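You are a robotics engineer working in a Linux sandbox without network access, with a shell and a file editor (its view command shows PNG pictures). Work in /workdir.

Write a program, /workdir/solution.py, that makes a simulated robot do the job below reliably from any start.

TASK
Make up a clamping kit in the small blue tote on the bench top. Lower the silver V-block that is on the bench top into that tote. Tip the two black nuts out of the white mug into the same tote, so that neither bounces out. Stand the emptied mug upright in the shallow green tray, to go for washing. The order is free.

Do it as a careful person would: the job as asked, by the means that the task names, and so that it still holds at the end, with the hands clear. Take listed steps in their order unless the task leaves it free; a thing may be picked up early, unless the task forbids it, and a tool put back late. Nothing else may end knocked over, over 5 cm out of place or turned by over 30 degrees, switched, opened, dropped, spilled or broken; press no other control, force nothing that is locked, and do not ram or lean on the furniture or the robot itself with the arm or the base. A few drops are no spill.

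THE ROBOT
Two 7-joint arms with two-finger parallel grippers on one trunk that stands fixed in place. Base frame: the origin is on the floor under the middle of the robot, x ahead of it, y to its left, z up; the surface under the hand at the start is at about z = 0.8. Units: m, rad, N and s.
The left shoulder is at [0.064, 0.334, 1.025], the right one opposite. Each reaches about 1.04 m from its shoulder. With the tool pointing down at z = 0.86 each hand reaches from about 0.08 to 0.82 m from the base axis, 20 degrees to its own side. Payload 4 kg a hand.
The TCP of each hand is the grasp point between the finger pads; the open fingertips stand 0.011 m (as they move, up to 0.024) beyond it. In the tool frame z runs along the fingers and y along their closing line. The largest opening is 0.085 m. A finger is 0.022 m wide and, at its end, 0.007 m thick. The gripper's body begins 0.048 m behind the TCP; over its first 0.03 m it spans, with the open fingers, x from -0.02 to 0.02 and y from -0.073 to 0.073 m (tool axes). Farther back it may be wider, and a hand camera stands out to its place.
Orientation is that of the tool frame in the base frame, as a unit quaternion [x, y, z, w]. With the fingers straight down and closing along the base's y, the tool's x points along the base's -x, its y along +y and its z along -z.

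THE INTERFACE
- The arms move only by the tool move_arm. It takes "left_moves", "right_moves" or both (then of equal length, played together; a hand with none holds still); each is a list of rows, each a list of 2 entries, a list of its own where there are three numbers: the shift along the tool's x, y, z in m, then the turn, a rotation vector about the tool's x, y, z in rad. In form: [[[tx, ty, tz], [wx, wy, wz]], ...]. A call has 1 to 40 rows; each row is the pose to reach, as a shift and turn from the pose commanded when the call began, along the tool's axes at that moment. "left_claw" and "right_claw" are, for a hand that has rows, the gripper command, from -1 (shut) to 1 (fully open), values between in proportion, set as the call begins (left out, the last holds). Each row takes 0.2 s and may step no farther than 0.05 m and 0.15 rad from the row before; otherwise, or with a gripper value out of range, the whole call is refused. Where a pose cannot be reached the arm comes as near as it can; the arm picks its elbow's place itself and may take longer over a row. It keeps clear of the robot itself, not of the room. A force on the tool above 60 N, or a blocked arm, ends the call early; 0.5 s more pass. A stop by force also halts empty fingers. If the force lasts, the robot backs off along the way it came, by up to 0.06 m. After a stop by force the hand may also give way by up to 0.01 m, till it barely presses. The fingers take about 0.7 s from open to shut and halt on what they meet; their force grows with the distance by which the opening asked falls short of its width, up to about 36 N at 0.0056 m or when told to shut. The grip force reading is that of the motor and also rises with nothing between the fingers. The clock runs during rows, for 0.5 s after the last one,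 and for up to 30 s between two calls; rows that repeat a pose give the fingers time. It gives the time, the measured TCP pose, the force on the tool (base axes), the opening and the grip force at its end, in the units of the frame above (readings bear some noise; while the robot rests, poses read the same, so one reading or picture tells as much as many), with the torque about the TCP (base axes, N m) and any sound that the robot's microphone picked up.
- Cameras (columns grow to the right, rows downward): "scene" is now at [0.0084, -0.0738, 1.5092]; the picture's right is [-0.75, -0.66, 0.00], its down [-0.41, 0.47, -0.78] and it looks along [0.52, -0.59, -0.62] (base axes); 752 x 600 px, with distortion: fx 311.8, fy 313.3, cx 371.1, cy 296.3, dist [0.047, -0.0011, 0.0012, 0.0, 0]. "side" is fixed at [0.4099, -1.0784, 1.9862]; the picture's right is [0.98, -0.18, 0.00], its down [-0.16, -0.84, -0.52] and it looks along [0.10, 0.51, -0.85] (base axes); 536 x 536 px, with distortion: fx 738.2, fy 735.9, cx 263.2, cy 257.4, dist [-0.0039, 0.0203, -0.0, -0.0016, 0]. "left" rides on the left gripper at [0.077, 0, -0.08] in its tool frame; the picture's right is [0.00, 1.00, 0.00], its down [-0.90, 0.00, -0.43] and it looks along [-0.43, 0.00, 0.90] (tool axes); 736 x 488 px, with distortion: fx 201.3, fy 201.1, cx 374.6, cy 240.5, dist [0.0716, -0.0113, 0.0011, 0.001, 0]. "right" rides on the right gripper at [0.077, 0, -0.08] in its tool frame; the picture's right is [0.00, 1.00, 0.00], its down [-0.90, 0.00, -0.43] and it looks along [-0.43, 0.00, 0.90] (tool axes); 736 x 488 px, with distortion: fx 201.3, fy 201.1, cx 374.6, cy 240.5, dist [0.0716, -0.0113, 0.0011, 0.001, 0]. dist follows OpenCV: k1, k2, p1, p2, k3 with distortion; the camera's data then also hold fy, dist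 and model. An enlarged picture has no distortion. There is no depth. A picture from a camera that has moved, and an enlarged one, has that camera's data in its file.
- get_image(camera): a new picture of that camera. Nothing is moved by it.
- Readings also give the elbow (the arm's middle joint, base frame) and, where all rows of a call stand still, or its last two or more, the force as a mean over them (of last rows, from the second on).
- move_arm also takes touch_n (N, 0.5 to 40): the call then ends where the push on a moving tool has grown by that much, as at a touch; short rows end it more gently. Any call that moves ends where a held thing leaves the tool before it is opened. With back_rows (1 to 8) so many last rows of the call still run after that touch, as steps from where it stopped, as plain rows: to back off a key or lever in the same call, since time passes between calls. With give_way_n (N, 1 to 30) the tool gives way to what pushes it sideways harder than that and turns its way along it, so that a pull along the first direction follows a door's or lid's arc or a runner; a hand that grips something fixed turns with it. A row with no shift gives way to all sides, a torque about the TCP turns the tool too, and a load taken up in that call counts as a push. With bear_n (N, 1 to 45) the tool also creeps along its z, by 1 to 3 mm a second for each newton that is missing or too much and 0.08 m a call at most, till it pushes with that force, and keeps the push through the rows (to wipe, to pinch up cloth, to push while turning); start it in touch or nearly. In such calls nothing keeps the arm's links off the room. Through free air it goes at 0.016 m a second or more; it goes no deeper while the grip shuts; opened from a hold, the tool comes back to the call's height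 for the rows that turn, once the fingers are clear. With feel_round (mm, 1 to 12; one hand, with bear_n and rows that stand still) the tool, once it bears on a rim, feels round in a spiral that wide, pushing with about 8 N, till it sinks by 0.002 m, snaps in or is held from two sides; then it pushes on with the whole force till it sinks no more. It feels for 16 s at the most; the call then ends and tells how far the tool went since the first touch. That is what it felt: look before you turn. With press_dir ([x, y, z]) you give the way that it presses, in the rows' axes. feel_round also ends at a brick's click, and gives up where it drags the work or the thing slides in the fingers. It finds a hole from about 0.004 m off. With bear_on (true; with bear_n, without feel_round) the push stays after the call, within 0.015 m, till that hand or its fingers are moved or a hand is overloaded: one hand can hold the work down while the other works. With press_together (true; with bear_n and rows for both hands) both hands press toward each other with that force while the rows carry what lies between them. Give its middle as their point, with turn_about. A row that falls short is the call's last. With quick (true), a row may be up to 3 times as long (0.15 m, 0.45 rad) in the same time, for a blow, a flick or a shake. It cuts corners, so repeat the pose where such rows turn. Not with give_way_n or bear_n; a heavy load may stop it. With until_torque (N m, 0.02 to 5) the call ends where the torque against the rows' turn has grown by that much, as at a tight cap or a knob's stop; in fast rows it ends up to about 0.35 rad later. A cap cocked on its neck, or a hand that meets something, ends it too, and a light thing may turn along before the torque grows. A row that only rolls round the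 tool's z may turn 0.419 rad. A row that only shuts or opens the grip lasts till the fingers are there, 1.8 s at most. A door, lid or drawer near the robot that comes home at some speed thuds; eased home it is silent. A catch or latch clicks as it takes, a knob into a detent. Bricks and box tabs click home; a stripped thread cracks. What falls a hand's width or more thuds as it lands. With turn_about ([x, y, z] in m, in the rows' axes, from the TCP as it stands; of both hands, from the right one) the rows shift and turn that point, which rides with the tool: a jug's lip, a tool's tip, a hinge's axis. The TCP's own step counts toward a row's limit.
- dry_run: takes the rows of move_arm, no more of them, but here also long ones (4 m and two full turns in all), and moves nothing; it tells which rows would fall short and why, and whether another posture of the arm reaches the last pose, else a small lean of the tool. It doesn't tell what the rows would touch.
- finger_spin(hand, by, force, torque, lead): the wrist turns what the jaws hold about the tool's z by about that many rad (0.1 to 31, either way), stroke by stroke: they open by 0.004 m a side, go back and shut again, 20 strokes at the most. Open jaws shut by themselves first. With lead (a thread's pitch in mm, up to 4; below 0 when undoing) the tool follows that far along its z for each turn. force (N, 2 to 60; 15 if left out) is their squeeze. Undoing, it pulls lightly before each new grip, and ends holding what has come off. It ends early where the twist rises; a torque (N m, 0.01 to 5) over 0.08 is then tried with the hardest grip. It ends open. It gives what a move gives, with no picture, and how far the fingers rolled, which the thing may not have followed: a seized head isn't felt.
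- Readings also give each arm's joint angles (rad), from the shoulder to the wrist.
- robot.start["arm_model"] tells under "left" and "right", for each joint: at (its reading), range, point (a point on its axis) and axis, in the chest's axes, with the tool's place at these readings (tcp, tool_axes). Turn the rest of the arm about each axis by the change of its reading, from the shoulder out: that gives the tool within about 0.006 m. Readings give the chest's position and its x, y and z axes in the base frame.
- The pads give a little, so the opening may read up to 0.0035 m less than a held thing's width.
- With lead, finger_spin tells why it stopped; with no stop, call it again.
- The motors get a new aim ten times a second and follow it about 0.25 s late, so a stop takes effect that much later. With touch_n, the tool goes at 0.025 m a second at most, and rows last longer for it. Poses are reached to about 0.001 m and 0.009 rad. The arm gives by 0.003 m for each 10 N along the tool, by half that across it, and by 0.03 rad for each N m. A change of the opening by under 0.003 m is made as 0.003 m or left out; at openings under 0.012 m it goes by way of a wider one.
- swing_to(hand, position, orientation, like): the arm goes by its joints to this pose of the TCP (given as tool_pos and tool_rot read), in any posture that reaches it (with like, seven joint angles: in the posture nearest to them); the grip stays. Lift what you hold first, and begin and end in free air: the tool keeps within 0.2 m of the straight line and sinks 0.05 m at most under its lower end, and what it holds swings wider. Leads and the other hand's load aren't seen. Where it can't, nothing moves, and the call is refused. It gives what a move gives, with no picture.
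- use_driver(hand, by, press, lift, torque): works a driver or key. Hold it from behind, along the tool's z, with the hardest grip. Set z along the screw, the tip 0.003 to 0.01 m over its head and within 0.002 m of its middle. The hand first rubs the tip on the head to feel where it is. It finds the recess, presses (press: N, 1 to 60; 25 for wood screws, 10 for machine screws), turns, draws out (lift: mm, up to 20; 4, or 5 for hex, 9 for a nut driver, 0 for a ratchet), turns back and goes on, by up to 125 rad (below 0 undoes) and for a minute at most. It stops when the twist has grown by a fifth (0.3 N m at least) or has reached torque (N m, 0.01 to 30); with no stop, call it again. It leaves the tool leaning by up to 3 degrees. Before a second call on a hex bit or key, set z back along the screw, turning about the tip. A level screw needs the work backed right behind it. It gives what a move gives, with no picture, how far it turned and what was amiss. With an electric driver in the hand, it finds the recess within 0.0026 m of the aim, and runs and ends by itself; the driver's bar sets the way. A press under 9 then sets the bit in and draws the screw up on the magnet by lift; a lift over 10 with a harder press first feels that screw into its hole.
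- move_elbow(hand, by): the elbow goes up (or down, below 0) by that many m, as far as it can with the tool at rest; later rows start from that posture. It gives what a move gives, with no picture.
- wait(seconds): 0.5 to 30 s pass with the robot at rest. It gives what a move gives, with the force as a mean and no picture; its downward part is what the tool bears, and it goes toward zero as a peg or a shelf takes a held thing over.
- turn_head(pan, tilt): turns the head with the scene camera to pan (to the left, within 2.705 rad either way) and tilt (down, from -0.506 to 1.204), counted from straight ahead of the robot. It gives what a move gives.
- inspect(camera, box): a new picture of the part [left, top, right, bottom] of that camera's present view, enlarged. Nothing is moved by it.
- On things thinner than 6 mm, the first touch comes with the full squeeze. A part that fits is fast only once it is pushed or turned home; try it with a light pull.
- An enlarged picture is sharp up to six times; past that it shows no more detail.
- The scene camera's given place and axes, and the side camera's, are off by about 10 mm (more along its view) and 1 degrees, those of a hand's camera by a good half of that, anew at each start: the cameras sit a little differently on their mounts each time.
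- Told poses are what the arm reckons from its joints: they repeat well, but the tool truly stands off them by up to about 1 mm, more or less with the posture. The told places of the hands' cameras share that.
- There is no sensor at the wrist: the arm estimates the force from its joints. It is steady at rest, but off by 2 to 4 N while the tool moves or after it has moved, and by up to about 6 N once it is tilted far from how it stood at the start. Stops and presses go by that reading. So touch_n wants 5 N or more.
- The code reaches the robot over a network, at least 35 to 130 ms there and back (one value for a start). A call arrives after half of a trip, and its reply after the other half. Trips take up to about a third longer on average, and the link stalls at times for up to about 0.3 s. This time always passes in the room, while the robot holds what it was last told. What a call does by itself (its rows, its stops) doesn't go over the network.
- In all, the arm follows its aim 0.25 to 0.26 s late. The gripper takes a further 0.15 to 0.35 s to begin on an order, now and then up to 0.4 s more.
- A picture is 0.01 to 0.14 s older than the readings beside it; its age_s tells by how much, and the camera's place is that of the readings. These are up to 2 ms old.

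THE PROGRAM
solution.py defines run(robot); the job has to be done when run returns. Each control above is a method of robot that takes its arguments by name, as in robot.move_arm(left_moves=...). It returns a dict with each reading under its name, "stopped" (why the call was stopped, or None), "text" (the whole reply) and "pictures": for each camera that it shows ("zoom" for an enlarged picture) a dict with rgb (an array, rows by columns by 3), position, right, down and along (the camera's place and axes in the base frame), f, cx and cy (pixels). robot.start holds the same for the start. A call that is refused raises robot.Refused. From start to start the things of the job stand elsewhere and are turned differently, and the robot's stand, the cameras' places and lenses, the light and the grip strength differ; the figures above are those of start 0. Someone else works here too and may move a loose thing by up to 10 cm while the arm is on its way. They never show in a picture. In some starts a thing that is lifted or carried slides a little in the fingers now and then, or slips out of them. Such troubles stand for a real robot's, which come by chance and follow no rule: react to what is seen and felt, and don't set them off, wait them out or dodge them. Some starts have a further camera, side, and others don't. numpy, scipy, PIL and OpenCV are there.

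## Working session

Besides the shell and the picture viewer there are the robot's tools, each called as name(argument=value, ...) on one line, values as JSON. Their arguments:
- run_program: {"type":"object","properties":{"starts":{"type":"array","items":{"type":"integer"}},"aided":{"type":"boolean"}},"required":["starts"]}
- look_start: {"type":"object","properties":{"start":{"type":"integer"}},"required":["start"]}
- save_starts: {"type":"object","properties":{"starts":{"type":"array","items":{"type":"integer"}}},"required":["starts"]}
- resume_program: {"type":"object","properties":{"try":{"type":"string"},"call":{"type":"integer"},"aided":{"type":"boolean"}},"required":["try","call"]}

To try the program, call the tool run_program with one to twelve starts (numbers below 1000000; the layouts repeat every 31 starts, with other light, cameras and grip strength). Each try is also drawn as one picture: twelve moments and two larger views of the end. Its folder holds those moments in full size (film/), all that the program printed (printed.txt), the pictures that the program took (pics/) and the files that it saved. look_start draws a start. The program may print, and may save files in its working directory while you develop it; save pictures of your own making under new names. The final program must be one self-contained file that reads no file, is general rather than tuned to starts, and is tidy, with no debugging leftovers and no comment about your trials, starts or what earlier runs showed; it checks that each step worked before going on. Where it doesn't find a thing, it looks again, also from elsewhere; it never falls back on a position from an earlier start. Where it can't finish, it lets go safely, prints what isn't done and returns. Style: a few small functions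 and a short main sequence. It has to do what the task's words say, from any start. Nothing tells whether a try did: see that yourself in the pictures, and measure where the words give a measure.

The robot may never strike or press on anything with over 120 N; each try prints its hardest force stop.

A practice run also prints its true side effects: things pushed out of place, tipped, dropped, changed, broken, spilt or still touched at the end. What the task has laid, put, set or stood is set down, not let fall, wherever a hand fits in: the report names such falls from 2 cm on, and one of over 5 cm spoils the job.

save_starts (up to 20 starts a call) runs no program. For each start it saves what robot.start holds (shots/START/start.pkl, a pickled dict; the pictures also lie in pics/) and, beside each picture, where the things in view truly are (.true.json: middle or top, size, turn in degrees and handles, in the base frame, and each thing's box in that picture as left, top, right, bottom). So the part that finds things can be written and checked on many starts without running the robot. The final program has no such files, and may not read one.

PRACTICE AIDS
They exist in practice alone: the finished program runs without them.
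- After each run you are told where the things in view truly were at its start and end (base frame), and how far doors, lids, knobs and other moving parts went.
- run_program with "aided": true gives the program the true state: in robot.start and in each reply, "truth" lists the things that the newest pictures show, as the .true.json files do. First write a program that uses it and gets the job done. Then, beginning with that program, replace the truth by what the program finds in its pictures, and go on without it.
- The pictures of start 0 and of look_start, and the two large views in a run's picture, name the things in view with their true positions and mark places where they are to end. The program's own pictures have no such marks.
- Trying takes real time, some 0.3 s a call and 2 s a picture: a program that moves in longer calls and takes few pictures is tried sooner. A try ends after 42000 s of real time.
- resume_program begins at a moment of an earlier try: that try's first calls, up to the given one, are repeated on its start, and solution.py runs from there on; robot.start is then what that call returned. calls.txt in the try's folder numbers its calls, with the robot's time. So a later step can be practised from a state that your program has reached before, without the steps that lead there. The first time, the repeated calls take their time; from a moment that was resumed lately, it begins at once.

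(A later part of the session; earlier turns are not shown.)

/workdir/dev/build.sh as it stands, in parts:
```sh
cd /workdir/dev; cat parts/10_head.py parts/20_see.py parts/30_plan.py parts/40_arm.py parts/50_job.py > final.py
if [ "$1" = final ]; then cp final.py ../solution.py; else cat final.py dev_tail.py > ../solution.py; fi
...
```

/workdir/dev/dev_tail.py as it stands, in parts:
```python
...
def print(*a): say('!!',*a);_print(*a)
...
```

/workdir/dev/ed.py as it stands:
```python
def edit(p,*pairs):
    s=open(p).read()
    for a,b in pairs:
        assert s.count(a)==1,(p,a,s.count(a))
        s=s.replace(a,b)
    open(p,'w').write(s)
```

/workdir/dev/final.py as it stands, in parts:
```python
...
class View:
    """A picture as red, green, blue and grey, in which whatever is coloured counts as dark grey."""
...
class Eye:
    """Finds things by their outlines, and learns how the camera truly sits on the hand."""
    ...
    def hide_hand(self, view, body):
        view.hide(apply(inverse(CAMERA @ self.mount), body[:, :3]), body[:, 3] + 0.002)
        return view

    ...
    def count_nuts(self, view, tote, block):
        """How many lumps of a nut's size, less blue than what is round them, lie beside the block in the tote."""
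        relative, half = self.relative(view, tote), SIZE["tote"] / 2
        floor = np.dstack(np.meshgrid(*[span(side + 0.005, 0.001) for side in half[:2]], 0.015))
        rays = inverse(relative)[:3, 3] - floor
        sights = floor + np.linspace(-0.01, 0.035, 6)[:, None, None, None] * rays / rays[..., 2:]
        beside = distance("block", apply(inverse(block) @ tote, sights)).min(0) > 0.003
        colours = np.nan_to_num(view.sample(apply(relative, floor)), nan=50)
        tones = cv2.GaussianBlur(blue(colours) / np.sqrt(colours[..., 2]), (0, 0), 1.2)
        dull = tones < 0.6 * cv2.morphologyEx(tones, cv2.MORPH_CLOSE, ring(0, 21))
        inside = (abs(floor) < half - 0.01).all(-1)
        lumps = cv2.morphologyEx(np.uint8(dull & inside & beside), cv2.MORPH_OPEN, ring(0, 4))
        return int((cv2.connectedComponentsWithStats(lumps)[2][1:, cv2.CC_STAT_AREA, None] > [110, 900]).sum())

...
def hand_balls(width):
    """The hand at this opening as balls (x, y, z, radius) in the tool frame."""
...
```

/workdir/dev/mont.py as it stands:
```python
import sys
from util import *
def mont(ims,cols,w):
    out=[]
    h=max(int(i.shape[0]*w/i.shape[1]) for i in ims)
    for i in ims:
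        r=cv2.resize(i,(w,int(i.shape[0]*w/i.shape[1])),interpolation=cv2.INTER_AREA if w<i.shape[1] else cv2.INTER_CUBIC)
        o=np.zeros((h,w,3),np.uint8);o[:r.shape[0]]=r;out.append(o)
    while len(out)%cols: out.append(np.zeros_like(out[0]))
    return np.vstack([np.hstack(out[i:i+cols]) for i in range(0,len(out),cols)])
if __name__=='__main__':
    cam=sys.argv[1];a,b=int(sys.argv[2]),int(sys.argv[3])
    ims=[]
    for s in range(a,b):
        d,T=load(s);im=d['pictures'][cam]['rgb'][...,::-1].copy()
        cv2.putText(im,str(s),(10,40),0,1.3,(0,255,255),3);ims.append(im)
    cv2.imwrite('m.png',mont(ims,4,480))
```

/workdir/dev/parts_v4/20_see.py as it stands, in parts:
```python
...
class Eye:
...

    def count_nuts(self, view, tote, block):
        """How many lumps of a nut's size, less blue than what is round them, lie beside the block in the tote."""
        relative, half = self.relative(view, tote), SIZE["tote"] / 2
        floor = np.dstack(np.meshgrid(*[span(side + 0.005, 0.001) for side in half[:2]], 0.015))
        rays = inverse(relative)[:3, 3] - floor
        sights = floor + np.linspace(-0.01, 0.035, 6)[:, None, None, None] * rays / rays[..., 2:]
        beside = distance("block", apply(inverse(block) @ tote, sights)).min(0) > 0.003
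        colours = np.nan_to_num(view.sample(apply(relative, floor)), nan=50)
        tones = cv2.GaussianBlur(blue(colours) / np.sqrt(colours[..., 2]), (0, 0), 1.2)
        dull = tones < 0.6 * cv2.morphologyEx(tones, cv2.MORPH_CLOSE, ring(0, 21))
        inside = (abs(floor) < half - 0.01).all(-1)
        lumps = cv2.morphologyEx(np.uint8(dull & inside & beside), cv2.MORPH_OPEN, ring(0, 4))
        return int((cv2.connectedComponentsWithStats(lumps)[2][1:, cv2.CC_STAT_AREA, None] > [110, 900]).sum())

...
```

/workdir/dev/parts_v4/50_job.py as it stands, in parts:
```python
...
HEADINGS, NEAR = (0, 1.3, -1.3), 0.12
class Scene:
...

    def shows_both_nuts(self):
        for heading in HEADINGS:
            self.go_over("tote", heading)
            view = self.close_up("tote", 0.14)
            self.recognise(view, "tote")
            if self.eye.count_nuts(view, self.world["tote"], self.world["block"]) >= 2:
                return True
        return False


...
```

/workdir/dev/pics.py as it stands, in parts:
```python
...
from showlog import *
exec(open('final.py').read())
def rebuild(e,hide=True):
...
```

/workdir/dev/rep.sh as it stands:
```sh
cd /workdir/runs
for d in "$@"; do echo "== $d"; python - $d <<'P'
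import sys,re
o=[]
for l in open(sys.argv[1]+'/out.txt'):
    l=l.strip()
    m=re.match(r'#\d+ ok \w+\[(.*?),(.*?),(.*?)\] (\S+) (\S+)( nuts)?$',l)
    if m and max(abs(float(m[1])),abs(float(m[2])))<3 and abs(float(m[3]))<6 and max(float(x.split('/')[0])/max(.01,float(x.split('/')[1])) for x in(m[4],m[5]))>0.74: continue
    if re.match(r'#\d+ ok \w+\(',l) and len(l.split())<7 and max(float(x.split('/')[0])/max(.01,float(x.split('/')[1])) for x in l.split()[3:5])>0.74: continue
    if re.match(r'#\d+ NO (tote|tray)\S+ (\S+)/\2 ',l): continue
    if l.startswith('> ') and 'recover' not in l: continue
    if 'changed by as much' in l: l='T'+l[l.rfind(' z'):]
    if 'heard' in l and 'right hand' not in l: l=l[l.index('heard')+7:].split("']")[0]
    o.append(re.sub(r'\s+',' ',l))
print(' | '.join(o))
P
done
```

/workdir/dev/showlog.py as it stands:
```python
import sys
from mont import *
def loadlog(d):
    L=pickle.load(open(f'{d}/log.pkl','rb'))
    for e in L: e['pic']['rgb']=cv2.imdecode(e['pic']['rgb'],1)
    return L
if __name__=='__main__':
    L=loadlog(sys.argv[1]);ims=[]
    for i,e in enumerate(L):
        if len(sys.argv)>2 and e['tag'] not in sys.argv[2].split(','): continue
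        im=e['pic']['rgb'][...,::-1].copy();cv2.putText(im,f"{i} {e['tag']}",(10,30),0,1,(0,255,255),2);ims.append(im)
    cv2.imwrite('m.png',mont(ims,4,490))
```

run_program(starts=[210,211,212,213,214,215,216,217,218,219,220,221])

```text
start 210: the program ran to its end; ended at 252 s after 169 calls; force stops 0; side effects: none; picture: runs/038_start210/film.png
truly, at the start (base frame, m): vee block middle [0.894, -0.375, 0.82], turned -178.0 degrees; small parts tote middle [0.722, -0.705, 0.85], turned -53.0 degrees; mug middle [0.51, -0.392, 0.847], turned -90.0 degrees; tee nut middle [0.51, -0.39, 0.816], turned -90.0 degrees; finished parts tote top [0.722, -0.204, 0.805], turned 5.0 degrees; die block middle [0.411, -0.225, 0.81], turned -91.0 degrees; die block middle [0.49, -0.225, 0.81], turned -86.0 degrees; die block middle [0.41, -0.044, 0.81], turned -89.0 degrees; die block middle [0.41, 0.045, 0.81], turned -93.0 degrees; die block middle [0.41, -0.133, 0.81], turned -90.0 degrees; die block middle [0.49, -0.043, 0.81], turned -88.0 degrees; die block middle [0.49, 0.045, 0.81], turned -88.0 degrees; die block middle [0.49, -0.132, 0.81], turned -89.0 degrees
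truly, at the end (base frame, m): vee block middle [0.727, -0.695, 0.825], turned -179.0 degrees; small parts tote middle [0.722, -0.705, 0.85], turned -52.0 degrees; mug middle [0.775, -0.161, 0.852], turned 33.0 degrees; tee nut middle [0.768, -0.718, 0.814], turned 77.0 degrees; flange nut middle [0.805, -0.745, 0.813], turned 158.0 degrees; finished parts tote top [0.722, -0.204, 0.805], turned 5.0 degrees; die block middle [0.411, -0.225, 0.81], turned -91.0 degrees; die block middle [0.49, -0.225, 0.81], turned -86.0 degrees; die block middle [0.41, -0.133, 0.81], turned -90.0 degrees; die block middle [0.49, -0.132, 0.81], turned -89.0 degrees
truly, parts that move: grinding room bench first drawer slides from 0 (shut) to 372 (open) mm: 0 at the start, 0 to 0 on the way, 0 at the end; grinding room bench second drawer slides from 0 (shut) to 372 (open) mm: 0 at the start, 0 to 0 on the way, 0 at the end
stow_block: the block seemed to have been moved
stow_block: the block slipped out of the fingers

start 211: the program ran to its end; ended at 214 s after 129 calls; force stops 0; side effects: none; picture: runs/038_start211/film.png
truly, at the start (base frame, m): vee block middle [0.712, -0.752, 0.82], turned 136.0 degrees; small parts tote middle [0.567, -0.657, 0.85], turned -72.0 degrees; mug middle [0.426, -0.438, 0.847], turned -90.0 degrees; flange nut middle [0.426, -0.404, 0.815], turned -90.0 degrees; finished parts tote top [0.753, -0.257, 0.805], turned -79.0 degrees; die block middle [0.405, -0.002, 0.81], turned -88.0 degrees; die block middle [0.406, -0.09, 0.81], turned -88.0 degrees; die block middle [0.325, -0.001, 0.81], turned -93.0 degrees; die block middle [0.326, -0.091, 0.81], turned -89.0 degrees; die block middle [0.406, -0.179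, 0.81], turned -89.0 degrees; die block middle [0.326, -0.179, 0.81], turned -90.0 degrees; die block middle [0.406, -0.271, 0.81], turned -86.0 degrees
truly, at the end (base frame, m): vee block middle [0.586, -0.676, 0.825], turned 165.0 degrees; small parts tote middle [0.567, -0.655, 0.85], turned -73.0 degrees; mug middle [0.813, -0.253, 0.852], turned -22.0 degrees; tee nut middle [0.519, -0.675, 0.814], turned -67.0 degrees; flange nut middle [0.605, -0.601, 0.813], turned 44.0 degrees; finished parts tote top [0.767, -0.256, 0.805], turned -78.0 degrees; die block middle [0.406, -0.271, 0.81], turned -86.0 degrees; die block middle [0.327, -0.272, 0.81], turned -91.0 degrees; die block middle [0.406, -0.179, 0.81], turned -89.0 degrees; die block middle [0.326, -0.179, 0.81], turned -90.0 degrees
truly, parts that move: grinding room bench first drawer slides from 0 (shut) to 372 (open) mm: 0 at the start, 0 to 0 on the way, 0 at the end; grinding room bench second drawer slides from 0 (shut) to 372 (open) mm: 0 at the start, 0 to 0 on the way, 0 at the end

start 212: the program ran to its end; ended at 189 s after 127 calls; force stops 0; side effects: none; picture: runs/038_start212/film.png
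truly, at the start (base frame, m): vee block middle [0.815, -0.54, 0.82], turned -171.0 degrees; small parts tote middle [0.596, -0.8, 0.85], turned 152.0 degrees; mug middle [0.48, -0.438, 0.847], turned -90.0 degrees; finished parts tote top [0.77, -0.067, 0.805], turned 33.0 degrees; die block middle [0.38, -0.091, 0.81], turned -89.0 degrees; die block middle [0.379, -0.001, 0.81], turned -93.0 degrees; die block middle [0.46, -0.09, 0.81], turned -88.0 degrees; die block middle [0.38, -0.179, 0.81], turned -90.0 degrees; die block middle [0.459, -0.002, 0.81], turned -88.0 degrees; die block middle [0.46, -0.179, 0.81], turned -89.0 degrees; die block middle [0.381, -0.272, 0.81], turned -91.0 degrees; die block middle [0.46, -0.271, 0.81], turned -86.0 degrees
truly, at the end (base frame, m): vee block middle [0.583, -0.804, 0.825], turned 98.0 degrees; small parts tote middle [0.596, -0.8, 0.85], turned 152.0 degrees; mug middle [0.811, -0.053, 0.852], turned 22.0 degrees; tee nut middle [0.596, -0.76, 0.814], turned -91.0 degrees; flange nut middle [0.689, -0.799, 0.813], turned 172.0 degrees; finished parts tote top [0.77, -0.067, 0.805], turned 33.0 degrees; die block middle [0.381, -0.272, 0.81], turned -91.0 degrees; die block middle [0.46, -0.271, 0.81], turned -86.0 degrees; die block middle [0.38, -0.179, 0.81], turned -90.0 degrees; die block middle [0.46, -0.179, 0.81], turned -89.0 degrees
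truly, parts that move: grinding room bench first drawer slides from 0 (shut) to 372 (open) mm: 0 at the start, 0 to 0 on the way, 0 at the end; grinding room bench second drawer slides from 0 (shut) to 372 (open) mm: 0 at the start, 0 to 0 on the way, 0 at the end

start 213: the program ran to its end; ended at 198 s after 127 calls; force stops 0; side effects: none; picture: runs/038_start213/film.png
truly, at the start (base frame, m): vee block middle [0.766, -0.535, 0.82], turned 137.0 degrees; small parts tote middle [0.562, -0.664, 0.85], turned 68.0 degrees; mug middle [0.51, -0.362, 0.847], turned -90.0 degrees; tee nut middle [0.51, -0.36, 0.816], turned -90.0 degrees; flange nut middle [0.51, -0.328, 0.815], turned -90.0 degrees; finished parts tote top [0.787, -0.112, 0.805], turned -117.0 degrees; die block middle [0.49, -0.014, 0.81], turned -88.0 degrees; die block middle [0.41, -0.015, 0.81], turned -89.0 degrees; die block middle [0.49, -0.103, 0.81], turned -89.0 degrees; die block middle [0.41, -0.104, 0.81], turned -90.0 degrees; die block middle [0.49, 0.074, 0.81], turned -88.0 degrees; die block middle [0.41, 0.075, 0.81], turned -93.0 degrees; die block middle [0.49, -0.195, 0.81], turned -86.0 degrees; die block middle [0.411, -0.196, 0.81], turned -91.0 degrees
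truly, at the end (base frame, m): vee block middle [0.582, -0.663, 0.825], turned 159.0 degrees; small parts tote middle [0.562, -0.664, 0.85], turned 68.0 degrees; mug middle [0.85, -0.059, 0.852], turned 21.0 degrees; tee nut middle [0.535, -0.71, 0.819], turned 58.0 degrees; flange nut middle [0.503, -0.715, 0.817], turned -37.0 degrees; finished parts tote top [0.787, -0.112, 0.805], turned -117.0 degrees; die block middle [0.411, -0.196, 0.81], turned -91.0 degrees; die block middle [0.49, -0.195, 0.81], turned -86.0 degrees
truly, parts that move: grinding room bench first drawer slides from 0 (shut) to 372 (open) mm: 0 at the start, 0 to 0 on the way, 0 at the end; grinding room bench second drawer slides from 0 (shut) to 372 (open) mm: 0 at the start, 0 to 0 on the way, 0 at the end

start 214: the program ran to its end; ended at 217 s after 126 calls; force stops 0; side effects: none; picture: runs/038_start214/film.png
truly, at the start (base frame, m): vee block middle [0.785, -0.378, 0.82], turned -4.0 degrees; small parts tote middle [0.504, -0.761, 0.85], turned 89.0 degrees; mug middle [0.514, -0.488, 0.847], turned -90.0 degrees; flange nut middle [0.514, -0.454, 0.815], turned -90.0 degrees; finished parts tote top [0.703, -0.224, 0.805], turned -172.0 degrees; die block middle [0.494, -0.052, 0.81], turned -88.0 degrees; die block middle [0.414, -0.051, 0.81], turned -93.0 degrees; die block middle [0.494, -0.14, 0.81], turned -88.0 degrees; die block middle [0.415, -0.141, 0.81], turned -89.0 degrees; die block middle [0.495, -0.229, 0.81], turned -89.0 degrees; die block middle [0.415, -0.229, 0.81], turned -90.0 degrees; die block middle [0.416, -0.322, 0.81], turned -91.0 degrees; die block middle [0.494, -0.321, 0.81], turned -86.0 degrees
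truly, at the end (base frame, m): vee block middle [0.513, -0.735, 0.825], turned 61.0 degrees; small parts tote middle [0.504, -0.761, 0.85], turned 89.0 degrees; mug middle [0.772, -0.252, 0.852], turned -31.0 degrees; tee nut middle [0.555, -0.783, 0.814], turned 97.0 degrees; flange nut middle [0.524, -0.834, 0.817], turned 66.0 degrees; finished parts tote top [0.703, -0.224, 0.805], turned -172.0 degrees; die block middle [0.416, -0.322, 0.81], turned -91.0 degrees; die block middle [0.494, -0.321, 0.81], turned -86.0 degrees; die block middle [0.415, -0.229, 0.81], turned -90.0 degrees; die block middle [0.495, -0.229, 0.81], turned -89.0 degrees; die block middle [0.415, -0.141, 0.81], turned -89.0 degrees; die block middle [0.494, -0.14, 0.81], turned -88.0 degrees
truly, parts that move: grinding room bench first drawer slides from 0 (shut) to 372 (open) mm: 0 at the start, 0 to 0 on the way, 0 at the end; grinding room bench second drawer slides from 0 (shut) to 372 (open) mm: 0 at the start, 0 to 0 on the way, 0 at the end

start 215: the program ran to its end; ended at 186 s after 126 calls; force stops 0; side effects: none; picture: runs/038_start215/film.png
truly, at the start (base frame, m): vee block middle [0.667, -0.492, 0.82], turned 15.0 degrees; small parts tote middle [0.667, -0.636, 0.85], turned -167.0 degrees; mug middle [0.46, -0.353, 0.847], turned -90.0 degrees; tee nut middle [0.46, -0.351, 0.816], turned -90.0 degrees; flange nut middle [0.46, -0.319, 0.815], turned -90.0 degrees; finished parts tote top [0.636, -0.086, 0.805], turned -171.0 degrees; die block middle [0.44, -0.005, 0.81], turned -88.0 degrees; die block middle [0.44, -0.094, 0.81], turned -89.0 degrees; die block middle [0.44, 0.083, 0.81], turned -88.0 degrees; die block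 middle [0.36, -0.006, 0.81], turned -88.0 degrees; die block middle [0.36, -0.095, 0.81], turned -90.0 degrees; die block middle [0.36, 0.084, 0.81], turned -93.0 degrees; finished parts tote middle [0.636, -0.086, 0.84], turned -171.0 degrees; die block middle [0.44, -0.186, 0.81], turned -86.0 degrees; die block middle [0.361, -0.187, 0.81], turned -91.0 degrees
truly, at the end (base frame, m): vee block middle [0.654, -0.638, 0.825], turned -134.0 degrees; small parts tote middle [0.667, -0.636, 0.85], turned -167.0 degrees; mug middle [0.709, -0.077, 0.852], turned -9.0 degrees; tee nut middle [0.7, -0.604, 0.816], turned -47.0 degrees; flange nut middle [0.702, -0.635, 0.813], turned 152.0 degrees; finished parts tote top [0.636, -0.086, 0.805], turned -171.0 degrees; die block middle [0.361, -0.187, 0.81], turned -91.0 degrees; die block middle [0.44, -0.186, 0.81], turned -86.0 degrees
truly, parts that move: grinding room bench first drawer slides from 0 (shut) to 372 (open) mm: 0 at the start, 0 to 0 on the way, 0 at the end

start 216: the program ran to its end; ended at 185 s after 127 calls; force stops 0; side effects: none; picture: runs/038_start216/film.png
truly, at the start (base frame, m): vee block middle [0.938, -0.066, 0.82], turned 164.0 degrees; small parts tote middle [0.933, -0.31, 0.85], turned 45.0 degrees; mug middle [0.735, -0.155, 0.847], turned -45.0 degrees; tee nut middle [0.733, -0.153, 0.816], turned -45.0 degrees; flange nut middle [0.711, -0.131, 0.815], turned -45.0 degrees; finished parts tote top [0.747, 0.207, 0.805], turned -20.0 degrees; die block middle [0.355, 0.083, 0.81], turned -48.0 degrees; die block middle [0.418, 0.021, 0.81], turned -44.0 degrees; die block middle [0.412, 0.14, 0.81], turned -43.0 degrees; die block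 middle [0.474, 0.078, 0.81], turned -42.0 degrees; die block middle [0.547, -0.107, 0.81], turned -46.0 degrees; die block middle [0.481, -0.042, 0.81], turned -45.0 degrees; die block middle [0.537, 0.015, 0.81], turned -44.0 degrees; die block middle [0.602, -0.051, 0.81], turned -41.0 degrees
truly, at the end (base frame, m): vee block middle [0.935, -0.302, 0.825], turned 145.0 degrees; small parts tote middle [0.933, -0.31, 0.85], turned 45.0 degrees; mug middle [0.767, 0.221, 0.852], turned -30.0 degrees; tee nut middle [0.931, -0.353, 0.814], turned -19.0 degrees; flange nut middle [0.866, -0.324, 0.813], turned 88.0 degrees; finished parts tote top [0.747, 0.207, 0.805], turned -20.0 degrees
truly, parts that move: grinding room bench first drawer slides from 0 (shut) to 372 (open) mm: 0 at the start, 0 to 0 on the way, 0 at the end

start 217: the program ran to its end; ended at 352 s after 267 calls; force stops 0; side effects: none; picture: runs/038_start217/film.png
truly, at the start (base frame, m): vee block middle [0.623, -0.506, 0.82], turned 45.0 degrees; small parts tote middle [0.424, -0.622, 0.85], turned 54.0 degrees; mug middle [0.51, -0.394, 0.847], turned -90.0 degrees; tee nut middle [0.51, -0.392, 0.816], turned -90.0 degrees; flange nut middle [0.51, -0.36, 0.815], turned -90.0 degrees; finished parts tote top [0.799, -0.34, 0.805], turned 177.0 degrees; die block middle [0.41, -0.047, 0.81], turned -89.0 degrees; die block middle [0.41, -0.135, 0.81], turned -90.0 degrees; die block middle [0.41, 0.043, 0.81], turned -93.0 degrees; die block middle [0.49, -0.046, 0.81], turned -88.0 degrees; die block middle [0.49, -0.135, 0.81], turned -89.0 degrees; die block middle [0.411, -0.228, 0.81], turned -91.0 degrees; die block middle [0.49,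 0.042, 0.81], turned -88.0 degrees; die block middle [0.49, -0.227, 0.81], turned -86.0 degrees
truly, at the end (base frame, m): vee block middle [0.438, -0.624, 0.825], turned 54.0 degrees; small parts tote middle [0.424, -0.622, 0.85], turned 54.0 degrees; mug middle [0.856, -0.304, 0.852], turned 30.0 degrees; tee nut middle [0.34, -0.651, 0.816], turned 54.0 degrees; flange nut middle [0.356, -0.667, 0.817], turned -103.0 degrees; finished parts tote top [0.799, -0.34, 0.805], turned 177.0 degrees; die block middle [0.411, -0.228, 0.81], turned -91.0 degrees; die block middle [0.49, -0.227, 0.81], turned -86.0 degrees; die block middle [0.41, -0.135, 0.81], turned -90.0 degrees; die block middle [0.49, -0.135, 0.81], turned -89.0 degrees
truly, parts that move: grinding room bench first drawer slides from 0 (shut) to 372 (open) mm: 0 at the start, 0 to 0 on the way, 0 at the end; grinding room bench second drawer slides from 0 (shut) to 372 (open) mm: 0 at the start, 0 to 0 on the way, 0 at the end
stow_block: the block slipped out of the fingers
gather_nuts: a nut is nowhere to be seen
gather_nuts: a nut is nowhere to be seen
gather_nuts: a nut is nowhere to be seen
gather_nuts: a nut is nowhere to be seen
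Not done: both nuts in the tote, as far as can be seen.

start 218: the program ran to its end; ended at 185 s after 127 calls; force stops 0; side effects: none; picture: runs/038_start218/film.png
truly, at the start (base frame, m): vee block middle [0.823, -0.5, 0.82], turned -100.0 degrees; small parts tote middle [0.574, -0.66, 0.85], turned 22.0 degrees; mug middle [0.554, -0.438, 0.847], turned -90.0 degrees; flange nut middle [0.554, -0.404, 0.815], turned -90.0 degrees; finished parts tote top [0.76, -0.199, 0.805], turned -139.0 degrees; die block middle [0.455, -0.091, 0.81], turned -89.0 degrees; die block middle [0.454, -0.001, 0.81], turned -93.0 degrees; die block middle [0.455, -0.179, 0.81], turned -90.0 degrees; die block middle [0.534, -0.09, 0.81], turned -88.0 degrees; die block middle [0.534, -0.002, 0.81], turned -88.0 degrees; die block middle [0.535, -0.179, 0.81], turned -89.0 degrees; die block middle [0.456, -0.272, 0.81], turned -91.0 degrees; die block middle [0.534, -0.271, 0.81], turned -86.0 degrees
truly, at the end (base frame, m): vee block middle [0.596, -0.664, 0.825], turned -130.0 degrees; small parts tote middle [0.573, -0.659, 0.85], turned 22.0 degrees; mug middle [0.847, -0.169, 0.852], turned 6.0 degrees; tee nut middle [0.501, -0.679, 0.816], turned -19.0 degrees; flange nut middle [0.486, -0.651, 0.817], turned -42.0 degrees; finished parts tote top [0.76, -0.199, 0.805], turned -139.0 degrees; die block middle [0.456, -0.272, 0.81], turned -91.0 degrees; die block middle [0.534, -0.271, 0.81], turned -86.0 degrees; die block middle [0.455, -0.179, 0.81], turned -90.0 degrees; die block middle [0.535, -0.179, 0.81], turned -89.0 degrees
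truly, parts that move: grinding room bench first drawer slides from 0 (shut) to 372 (open) mm: 0 at the start, 0 to 0 on the way, 0 at the end; grinding room bench second drawer slides from 0 (shut) to 372 (open) mm: 0 at the start, 0 to 0 on the way, 0 at the end

start 219: the program ran to its end; ended at 177 s after 127 calls; force stops 0; side effects: none; picture: runs/038_start219/film.png
truly, at the start (base frame, m): vee block middle [0.841, -0.632, 0.82], turned -166.0 degrees; small parts tote middle [0.475, -0.476, 0.85], turned 82.0 degrees; mug middle [0.621, -0.438, 0.847], turned -90.0 degrees; flange nut middle [0.621, -0.404, 0.815], turned -90.0 degrees; finished parts tote top [0.789, -0.271, 0.805], turned -84.0 degrees; die block middle [0.521, -0.001, 0.81], turned -93.0 degrees; die block middle [0.521, -0.091, 0.81], turned -89.0 degrees; die block middle [0.521, -0.179, 0.81], turned -90.0 degrees; die block middle [0.601, -0.002, 0.81], turned -88.0 degrees; die block middle [0.601, -0.09, 0.81], turned -88.0 degrees; die block middle [0.601, -0.179, 0.81], turned -89.0 degrees; die block middle [0.522, -0.272, 0.81], turned -91.0 degrees; die block middle [0.601, -0.271, 0.81], turned -86.0 degrees
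truly, at the end (base frame, m): vee block middle [0.48, -0.507, 0.825], turned 138.0 degrees; small parts tote middle [0.48, -0.478, 0.85], turned 79.0 degrees; mug middle [0.821, -0.288, 0.852], turned -46.0 degrees; tee nut middle [0.513, -0.42, 0.819], turned -3.0 degrees; flange nut middle [0.5, -0.472, 0.817], turned -53.0 degrees; finished parts tote top [0.789, -0.271, 0.805], turned -84.0 degrees; die block middle [0.522, -0.272, 0.81], turned -91.0 degrees; die block middle [0.601, -0.271, 0.81], turned -86.0 degrees; die block middle [0.521, -0.179, 0.81], turned -90.0 degrees
truly, parts that move: grinding room bench first drawer slides from 0 (shut) to 372 (open) mm: 0 at the start, 0 to 0 on the way, 0 at the end

start 220: the program ran to its end; ended at 196 s after 127 calls; force stops 0; side effects: none; picture: runs/038_start220/film.png
truly, at the start (base frame, m): vee block middle [0.864, -0.626, 0.82], turned 151.0 degrees; small parts tote middle [0.535, -0.74, 0.85], turned -85.0 degrees; mug middle [0.48, -0.438, 0.847], turned -90.0 degrees; flange nut middle [0.48, -0.404, 0.815], turned -90.0 degrees; finished parts tote top [0.644, -0.074, 0.805], turned 92.0 degrees; die block middle [0.38, -0.091, 0.81], turned -89.0 degrees; die block middle [0.379, -0.001, 0.81], turned -93.0 degrees; die block middle [0.46, -0.09, 0.81], turned -88.0 degrees; die block middle [0.38, -0.179, 0.81], turned -90.0 degrees; die block middle [0.459, -0.002, 0.81], turned -88.0 degrees; die block middle [0.46, -0.179, 0.81], turned -89.0 degrees; die block middle [0.381, -0.272, 0.81], turned -91.0 degrees; die block middle [0.46, -0.271, 0.81], turned -86.0 degrees; finished parts tote middle [0.644, -0.074, 0.84], turned 92.0 degrees
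truly, at the end (base frame, m): vee block middle [0.528, -0.778, 0.825], turned 47.0 degrees; small parts tote middle [0.537, -0.74, 0.85], turned -85.0 degrees; mug middle [0.677, -0.012, 0.852], turned 59.0 degrees; tee nut middle [0.562, -0.674, 0.816], turned 141.0 degrees; flange nut middle [0.484, -0.679, 0.817], turned -30.0 degrees; finished parts tote top [0.644, -0.074, 0.805], turned 92.0 degrees; die block middle [0.381, -0.272, 0.81], turned -91.0 degrees; die block middle [0.46, -0.271, 0.81], turned -86.0 degrees; die block middle [0.38, -0.179, 0.81], turned -90.0 degrees; die block middle [0.46, -0.179, 0.81], turned -89.0 degrees
truly, parts that move: grinding room bench first drawer slides from 0 (shut) to 372 (open) mm: 0 at the start, 0 to 0 on the way, 0 at the end; grinding room bench second drawer slides from 0 (shut) to 372 (open) mm: 0 at the start, 0 to 0 on the way, 0 at the end

start 221: the program ran to its end; ended at 308 s after 195 calls; force stops 0; side effects: none; picture: runs/038_start221/film.png
truly, at the start (base frame, m): vee block middle [0.738, -0.599, 0.82], turned 69.0 degrees; small parts tote middle [0.615, -0.821, 0.85], turned 95.0 degrees; mug middle [0.544, -0.438, 0.847], turned -90.0 degrees; tee nut middle [0.544, -0.436, 0.816], turned -90.0 degrees; flange nut middle [0.544, -0.404, 0.815], turned -90.0 degrees; finished parts tote top [0.765, -0.099, 0.805], turned 74.0 degrees; die block middle [0.444, -0.001, 0.81], turned -93.0 degrees; die block middle [0.524, -0.002, 0.81], turned -88.0 degrees; die block middle [0.445, -0.091, 0.81], turned -89.0 degrees; die block middle [0.524, -0.09, 0.81], turned -88.0 degrees; die block middle [0.445, -0.179, 0.81], turned -90.0 degrees; die block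 middle [0.525, -0.179, 0.81], turned -89.0 degrees; die block middle [0.446, -0.272, 0.81], turned -91.0 degrees; die block middle [0.525, -0.271, 0.81], turned -86.0 degrees
truly, at the end (base frame, m): vee block middle [0.613, -0.828, 0.825], turned 175.0 degrees; small parts tote middle [0.613, -0.837, 0.85], turned 89.0 degrees; mug middle [0.819, -0.034, 0.852], turned 49.0 degrees; tee nut middle [0.577, -0.869, 0.814], turned -30.0 degrees; flange nut middle [0.633, -0.916, 0.817], turned -58.0 degrees; finished parts tote top [0.765, -0.099, 0.805], turned 74.0 degrees; die block middle [0.446, -0.272, 0.81], turned -91.0 degrees; die block middle [0.525, -0.271, 0.81], turned -86.0 degrees; die block middle [0.445, -0.179, 0.81], turned -90.0 degrees; die block middle [0.525, -0.179, 0.81], turned -89.0 degrees
truly, parts that move: grinding room bench first drawer slides from 0 (shut) to 372 (open) mm: 0 at the start, 0 to 0 on the way, 0 at the end; grinding room bench second drawer slides from 0 (shut) to 372 (open) mm: 0 at the start, 0 to 0 on the way, 0 at the end
stow_block: the block slipped out of the fingers
stow_block: the block slipped out of the fingers
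stow_block: the tote seemed to have been moved
```

```bash
cd /workdir/runs; grep -n "count" 038_start217/out.txt; sh /workdir/dev/rep.sh 038_start211 038_start221 | cut -c1-1800; cd ../dev; python - <<'E'
from showlog import *
import re
L=loadlog('../runs/038_start217')
idx=[int(m) for m in re.findall(r'#(\d+) count',open('../runs/038_start217/out.txt').read())][:3]
cv2.imwrite('m.png',mont([L[i]['pic']['rgb'][...,::-1].copy() for i in idx],3,600))
E
```

```text
56:  #36 count 1
58:  #37 count 1
60:  #38 count 1
70:  #45 count 1
72:  #46 count 1
74:  #47 count 1
84:  #54 count 1
86:  #55 count 1
88:  #56 count 1
98:  #63 count 1
100:  #64 count 1
102:  #65 count 1
== 038_start211
survey tote(0.567,-0.657,108) tray(0.753,-0.257,101) mug(0.426,-0.420,-92) wall(0.900,-0.850,0) block(0.714,-0.754,138) mount [-0.7 -1.6 0. 18.8 6.8 -4.7] | #11 ok block(0.712,-0.752,136) 0.72/1.00 0.72/1.00 | end az-10 lean10 roll-0 q -0.5 1.3 0.3 0.3 -0.2 1.4 -0.1 gap 7 | width 0.0439 force 22.9 | T z 0.842 | end az20 lean9 roll-0 q -0.5 0.8 0.1 1.3 -0.2 0.9 0.5 touch foot 0.8051 gap 15 | can here -0.03 | end az-77 lean69 roll0 q -1.9 -1.5 -1.9 1.9 -0.2 0.8 -1.7 gap 145 | width 0.0765 force 23.3 | #21 held tilt 0 depth 45 nuts | can way -0.04 | can here -0.04 | thud, thud | end az-23 lean77 roll35 q -2.6 -1.5 -1.5 2.2 0.4 -0.7 0.6 foot 0.9936 gap 14 | #24 held tilt 3 depth 45 empty | #26 held tilt 30 depth 40 empty | T z 0.874 | end az-27 lean64 roll1 q -2.3 -1.1 -2.2 1.6 -0.4 -0.2 -0.6 touch foot 0.8189 gap 7 | #30 GONE tray(0.754,-0.257,101) | #32 count 2 | END t 213.7 cpu 38 pics 33 elbow 1.04
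== 038_start221
survey tote(0.615,-0.822,94) tray(0.765,-0.100,74) mug(0.544,-0.421,-88) wall(0.870,-0.740,0) block(0.738,-0.600,72) mount [ 0.6 -1.4 -3.7 1.4 8.1 7.3] | end az-1 lean10 roll0 q -0.3 1.1 0.2 0.8 -0.2 1.1 0.1 gap 63 | width 0.0499 force 36.4 | . 7 (right hand): the held thing left the tool; the commanded [] w 0.0283 F [-1.4, 0.0, -2.9] z 0.901 | !! stow_block: the block slipped out of the fingers | > recover t 81 cpu 6 | end az-1 lean10 roll-0 q -0.3 1.1 0.2 0.8 -0.2 1.1 0.0 gap 65 | width 0.0499 force 36.9 | . 6 (right hand): the held thing left the tool; the commanded ['heard: thud'] w 0.0 F [0.1, 0.7, -1.1] z 0.958 | !! stow_block: the block slipped out of the fingers | > recover t 113 cpu 9 | #19 ok block(0.632,-0.702,116) 0.66/1.00 0.66/1.00 | #20 NO block(0.632,-0.702,116) 0.59/1.00 0.59/1.00 0.35/1.00 0.32/1.00 0.56/1.00 0.53/1.00 | #21 NO block(0.632,-0.702,116) 0.31/1.00 0.22/1.00 0.45/0.87 0.48/1.00 0.44/1.00 0.38/0.78 | #21 GONE tote(0.615,-0.822,94) | !! stow_block: the tote seemed to have been moved | > recover t 135 cpu 10 | #27 NO block(0.632,-0.702,116) 0.59/1.00 0.59/1.00 0.48/1.00 0.32/1.00 0.72/1.00 0.59/1.00 | end az-35 lean29 roll-0 q -0.3 0.8 0.2 1.4 0.4 0.5 -1.1 gap 14 | width 0.0439 force 36.4 | T z 0.845 | end az37 lean15 roll0 q -0.9 1.1 -0.4 0.7 0.2 1.1 0.6 touch foot 0.8104 gap 12 | end az-72 lean69 roll0 q 0.3 1.0 -0.2 1.7 1.3 1.5 -2.8 gap 63 | width 0.078 force 36.2 | #37 held tilt 1 depth 45 nuts | thud | end az18 lean76 roll-35 q -1.1 0.9 -0.3 1.6 0.7 -0.7 -2.7 foot 0.9968 gap 15 | #40 held tilt 3 depth 44 empty | #42 held tilt 32 depth 44 empty | T z 0.870 | end az28 lean67 roll1 q -0.2 1.1 -0.5 1.4 1.2 -0.5 -0.4 touch foot 0.8184 gap 16 | #47 count 2 | END t 307.6 cpu 25 pics 48 elbow 1.21
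```

View /workdir/dev/m.png

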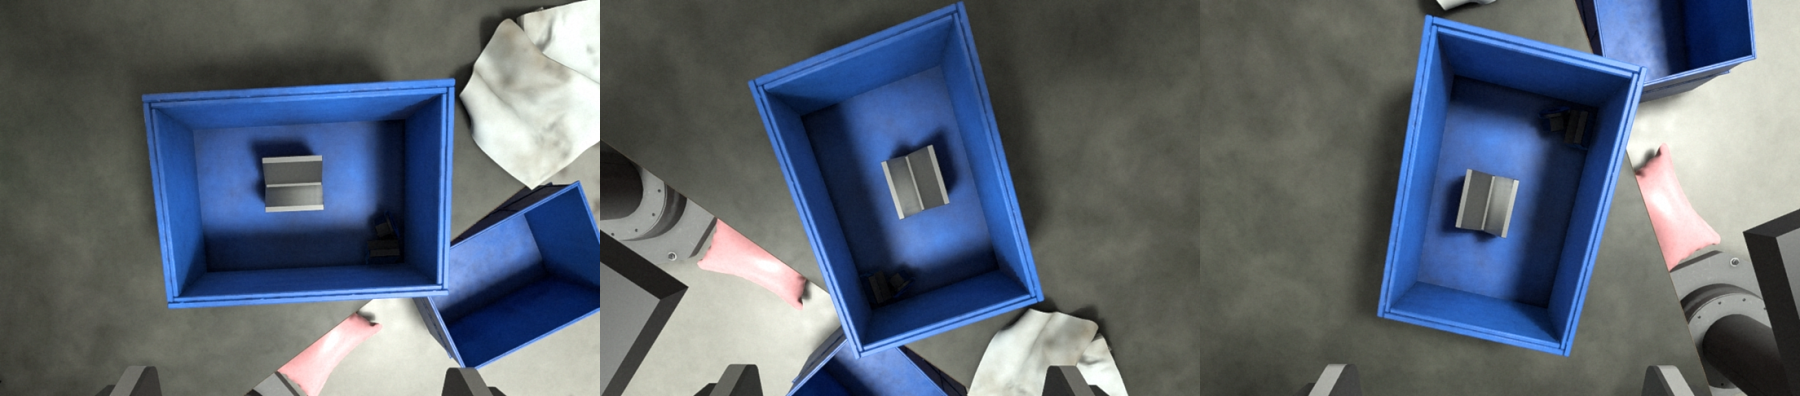

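```bash
cd /workdir/dev && cat > t12.py <<'E'
import glob,re
from pics import *
src=open('final.py').read().replace('return int((cv2.connectedComponentsWithStats(lumps)[2][1:, cv2.CC_STAT_AREA, None] > [110, 900]).sum())','return sorted(cv2.connectedComponentsWithStats(lumps)[2][1:, cv2.CC_STAT_AREA].tolist())[::-1]')
exec(src)
singles=[];merged=[]
for f in sorted(glob.glob('../runs/0[2-3]*/out.txt')):
    if int(f[8:11])<24: continue
    idx=[int(m) for m in re.findall(r'#(\d+) count',open(f).read())][:3]
    if not idx: continue
    L=loadlog(f[:-8])
    for i in idx:
        e=L[i]
        if 'block' not in e['world']: continue
        eye=Eye();eye.mount=e['mount'];v=eye.hide_hand(View(e['pic']),hand_balls(e['width']))
        a=[x for x in eye.count_nuts(v,e['world']['tote'],e['world']['block']) if x>110]
        (singles if len(a)>=2 else merged).append((a,f[8:-8],i))
print('two lumps:',sorted([a for a,_,_ in singles]))
print('one lump:',merged)
E
python t12.py
```

```text
two lumps: [[290, 131], [373, 359], [410, 227], [413, 380], [416, 250], [431, 274], [436, 328], [485, 384], [503, 492], [505, 315], [532, 160], [570, 234], [579, 518], [601, 497], [602, 332], [602, 424], [610, 462], [617, 577], [625, 601], [628, 446, 151], [630, 313], [639, 614], [656, 331], [675, 608], [700, 329], [718, 608], [730, 504], [739, 447], [753, 556], [757, 530], [783, 532], [798, 445], [821, 636], [826, 180], [837, 376], [849, 265], [875, 286], [894, 425, 393], [894, 517]]
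one lump: [([258], '026_start71', 183), ([255], '026_start71', 184), ([247], '026_start71', 185), ([657], '027_start71', 16), ([670], '027_start71', 17), ([648], '027_start71', 18), ([653], '032_start136', 31), ([1272], '032_start154', 32), ([783], '038_start217', 36), ([846], '038_start217', 37), ([794], '038_start217', 38), ([990], '038_start218', 31)]
```

```bash
cd /workdir/dev && python - <<'E'
from ed import edit
edit('parts/20_see.py',
('''    def count_nuts(self, view, tote, block):
        """How many lumps of a nut's size, less blue than what is round them, lie beside the block in the tote."""
''','''    def count_nuts(self, view, tote, block, pair):
        """How many lumps of a nut's size, less blue than what is round them, lie beside the block in the tote.

        Nuts that touch make one lump, so a lump of more square millimetres than a pair counts as two.
        """
'''),
('[110, 900]','[110, pair]'))
edit('parts/50_job.py',
('''    def shows_both_nuts(self):
        for heading in HEADINGS:
''','''    def shows_both_nuts(self):
        """Count the nuts in the tote, the more strictly if the mug has lain on its side."""
        pair = 900 if self.spills else 750
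        for heading in HEADINGS:
'''),
('self.world["block"]) >= 2','self.world["block"], pair) >= 2'))
E
sh build.sh final; awk 'length>120' ../solution.py; OMP_NUM_THREADS=1 python blind.py 1 0 20 | cut -c1-200
python - <<'E'
import ast,re
s=open('/workdir/solution.py').read();t=ast.parse(s)
names=[n.name for n in ast.walk(t) if isinstance(n,(ast.FunctionDef,ast.ClassDef))]+[x.id for n in t.body if isinstance(n,ast.Assign) for x in ast.walk(n) if isinstance(x,ast.Name) and isinstance(x.ctx,ast.Store)]
print('unused:',[n for n in names if len(re.findall(r'\b'+n+r'\b',s))<2])
print('longest:',sorted([(n.end_lineno-n.lineno+1,n.name) for n in ast.walk(t) if isinstance(n,ast.FunctionDef)])[-4:])
E
grep -n "^ *#" ../solution.py
```

```text
1305 ../solution.py
0 8s -118/0 e1.30 l0.6 q3 0.2 g19 | -18/0 e1.35 l0.7 q3 0.2 g21 | -74/69 e1.24 l0.1 q3 -0.4 g83 | 83/64 e1.28 l-0.2 q3 -0.7 g14 | -27/67 e1.21 l0.7 q3 -0.5 g15
20 32s -1/61 e1.12 l0.5 q3 0.0 g7 | -12/47 e1.15 l0.6 q3 0.5 g-0 | -10/69 e1.23 l0.2 q3 -2.6 g68 | -34/106 e1.12 l0.2 q3 -2.8 g15 | -28/63 e1.15 l0.5 q3 -2.2 g4
unused: ['run']
longest: [(22, 'plans'), (22, 'scan'), (23, 'travel'), (25, 'fit')]
42:# ---------------------------------------------------------------- poses
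118:# ---------------------------------------------------------------- seeing
145:# Outward across a thing's outline the logarithm of its tone falls by the contrast or more.
146:# The radius rounds its edge; a search for it steps by the cell and tries the turns.
147:# It is recognised where the share of its outline that lies on edges is as large as needed.
392:# ---------------------------------------------------------------- room to move
551:# ---------------------------------------------------------------- plans
711:# ---------------------------------------------------------------- the arm
851:# ---------------------------------------------------------------- keeping track of things
1034:# ---------------------------------------------------------------- handling
1191:# ---------------------------------------------------------------- the job
1192:# Each step does what is next for its goal and tells whether that goal is seen to be met.
```

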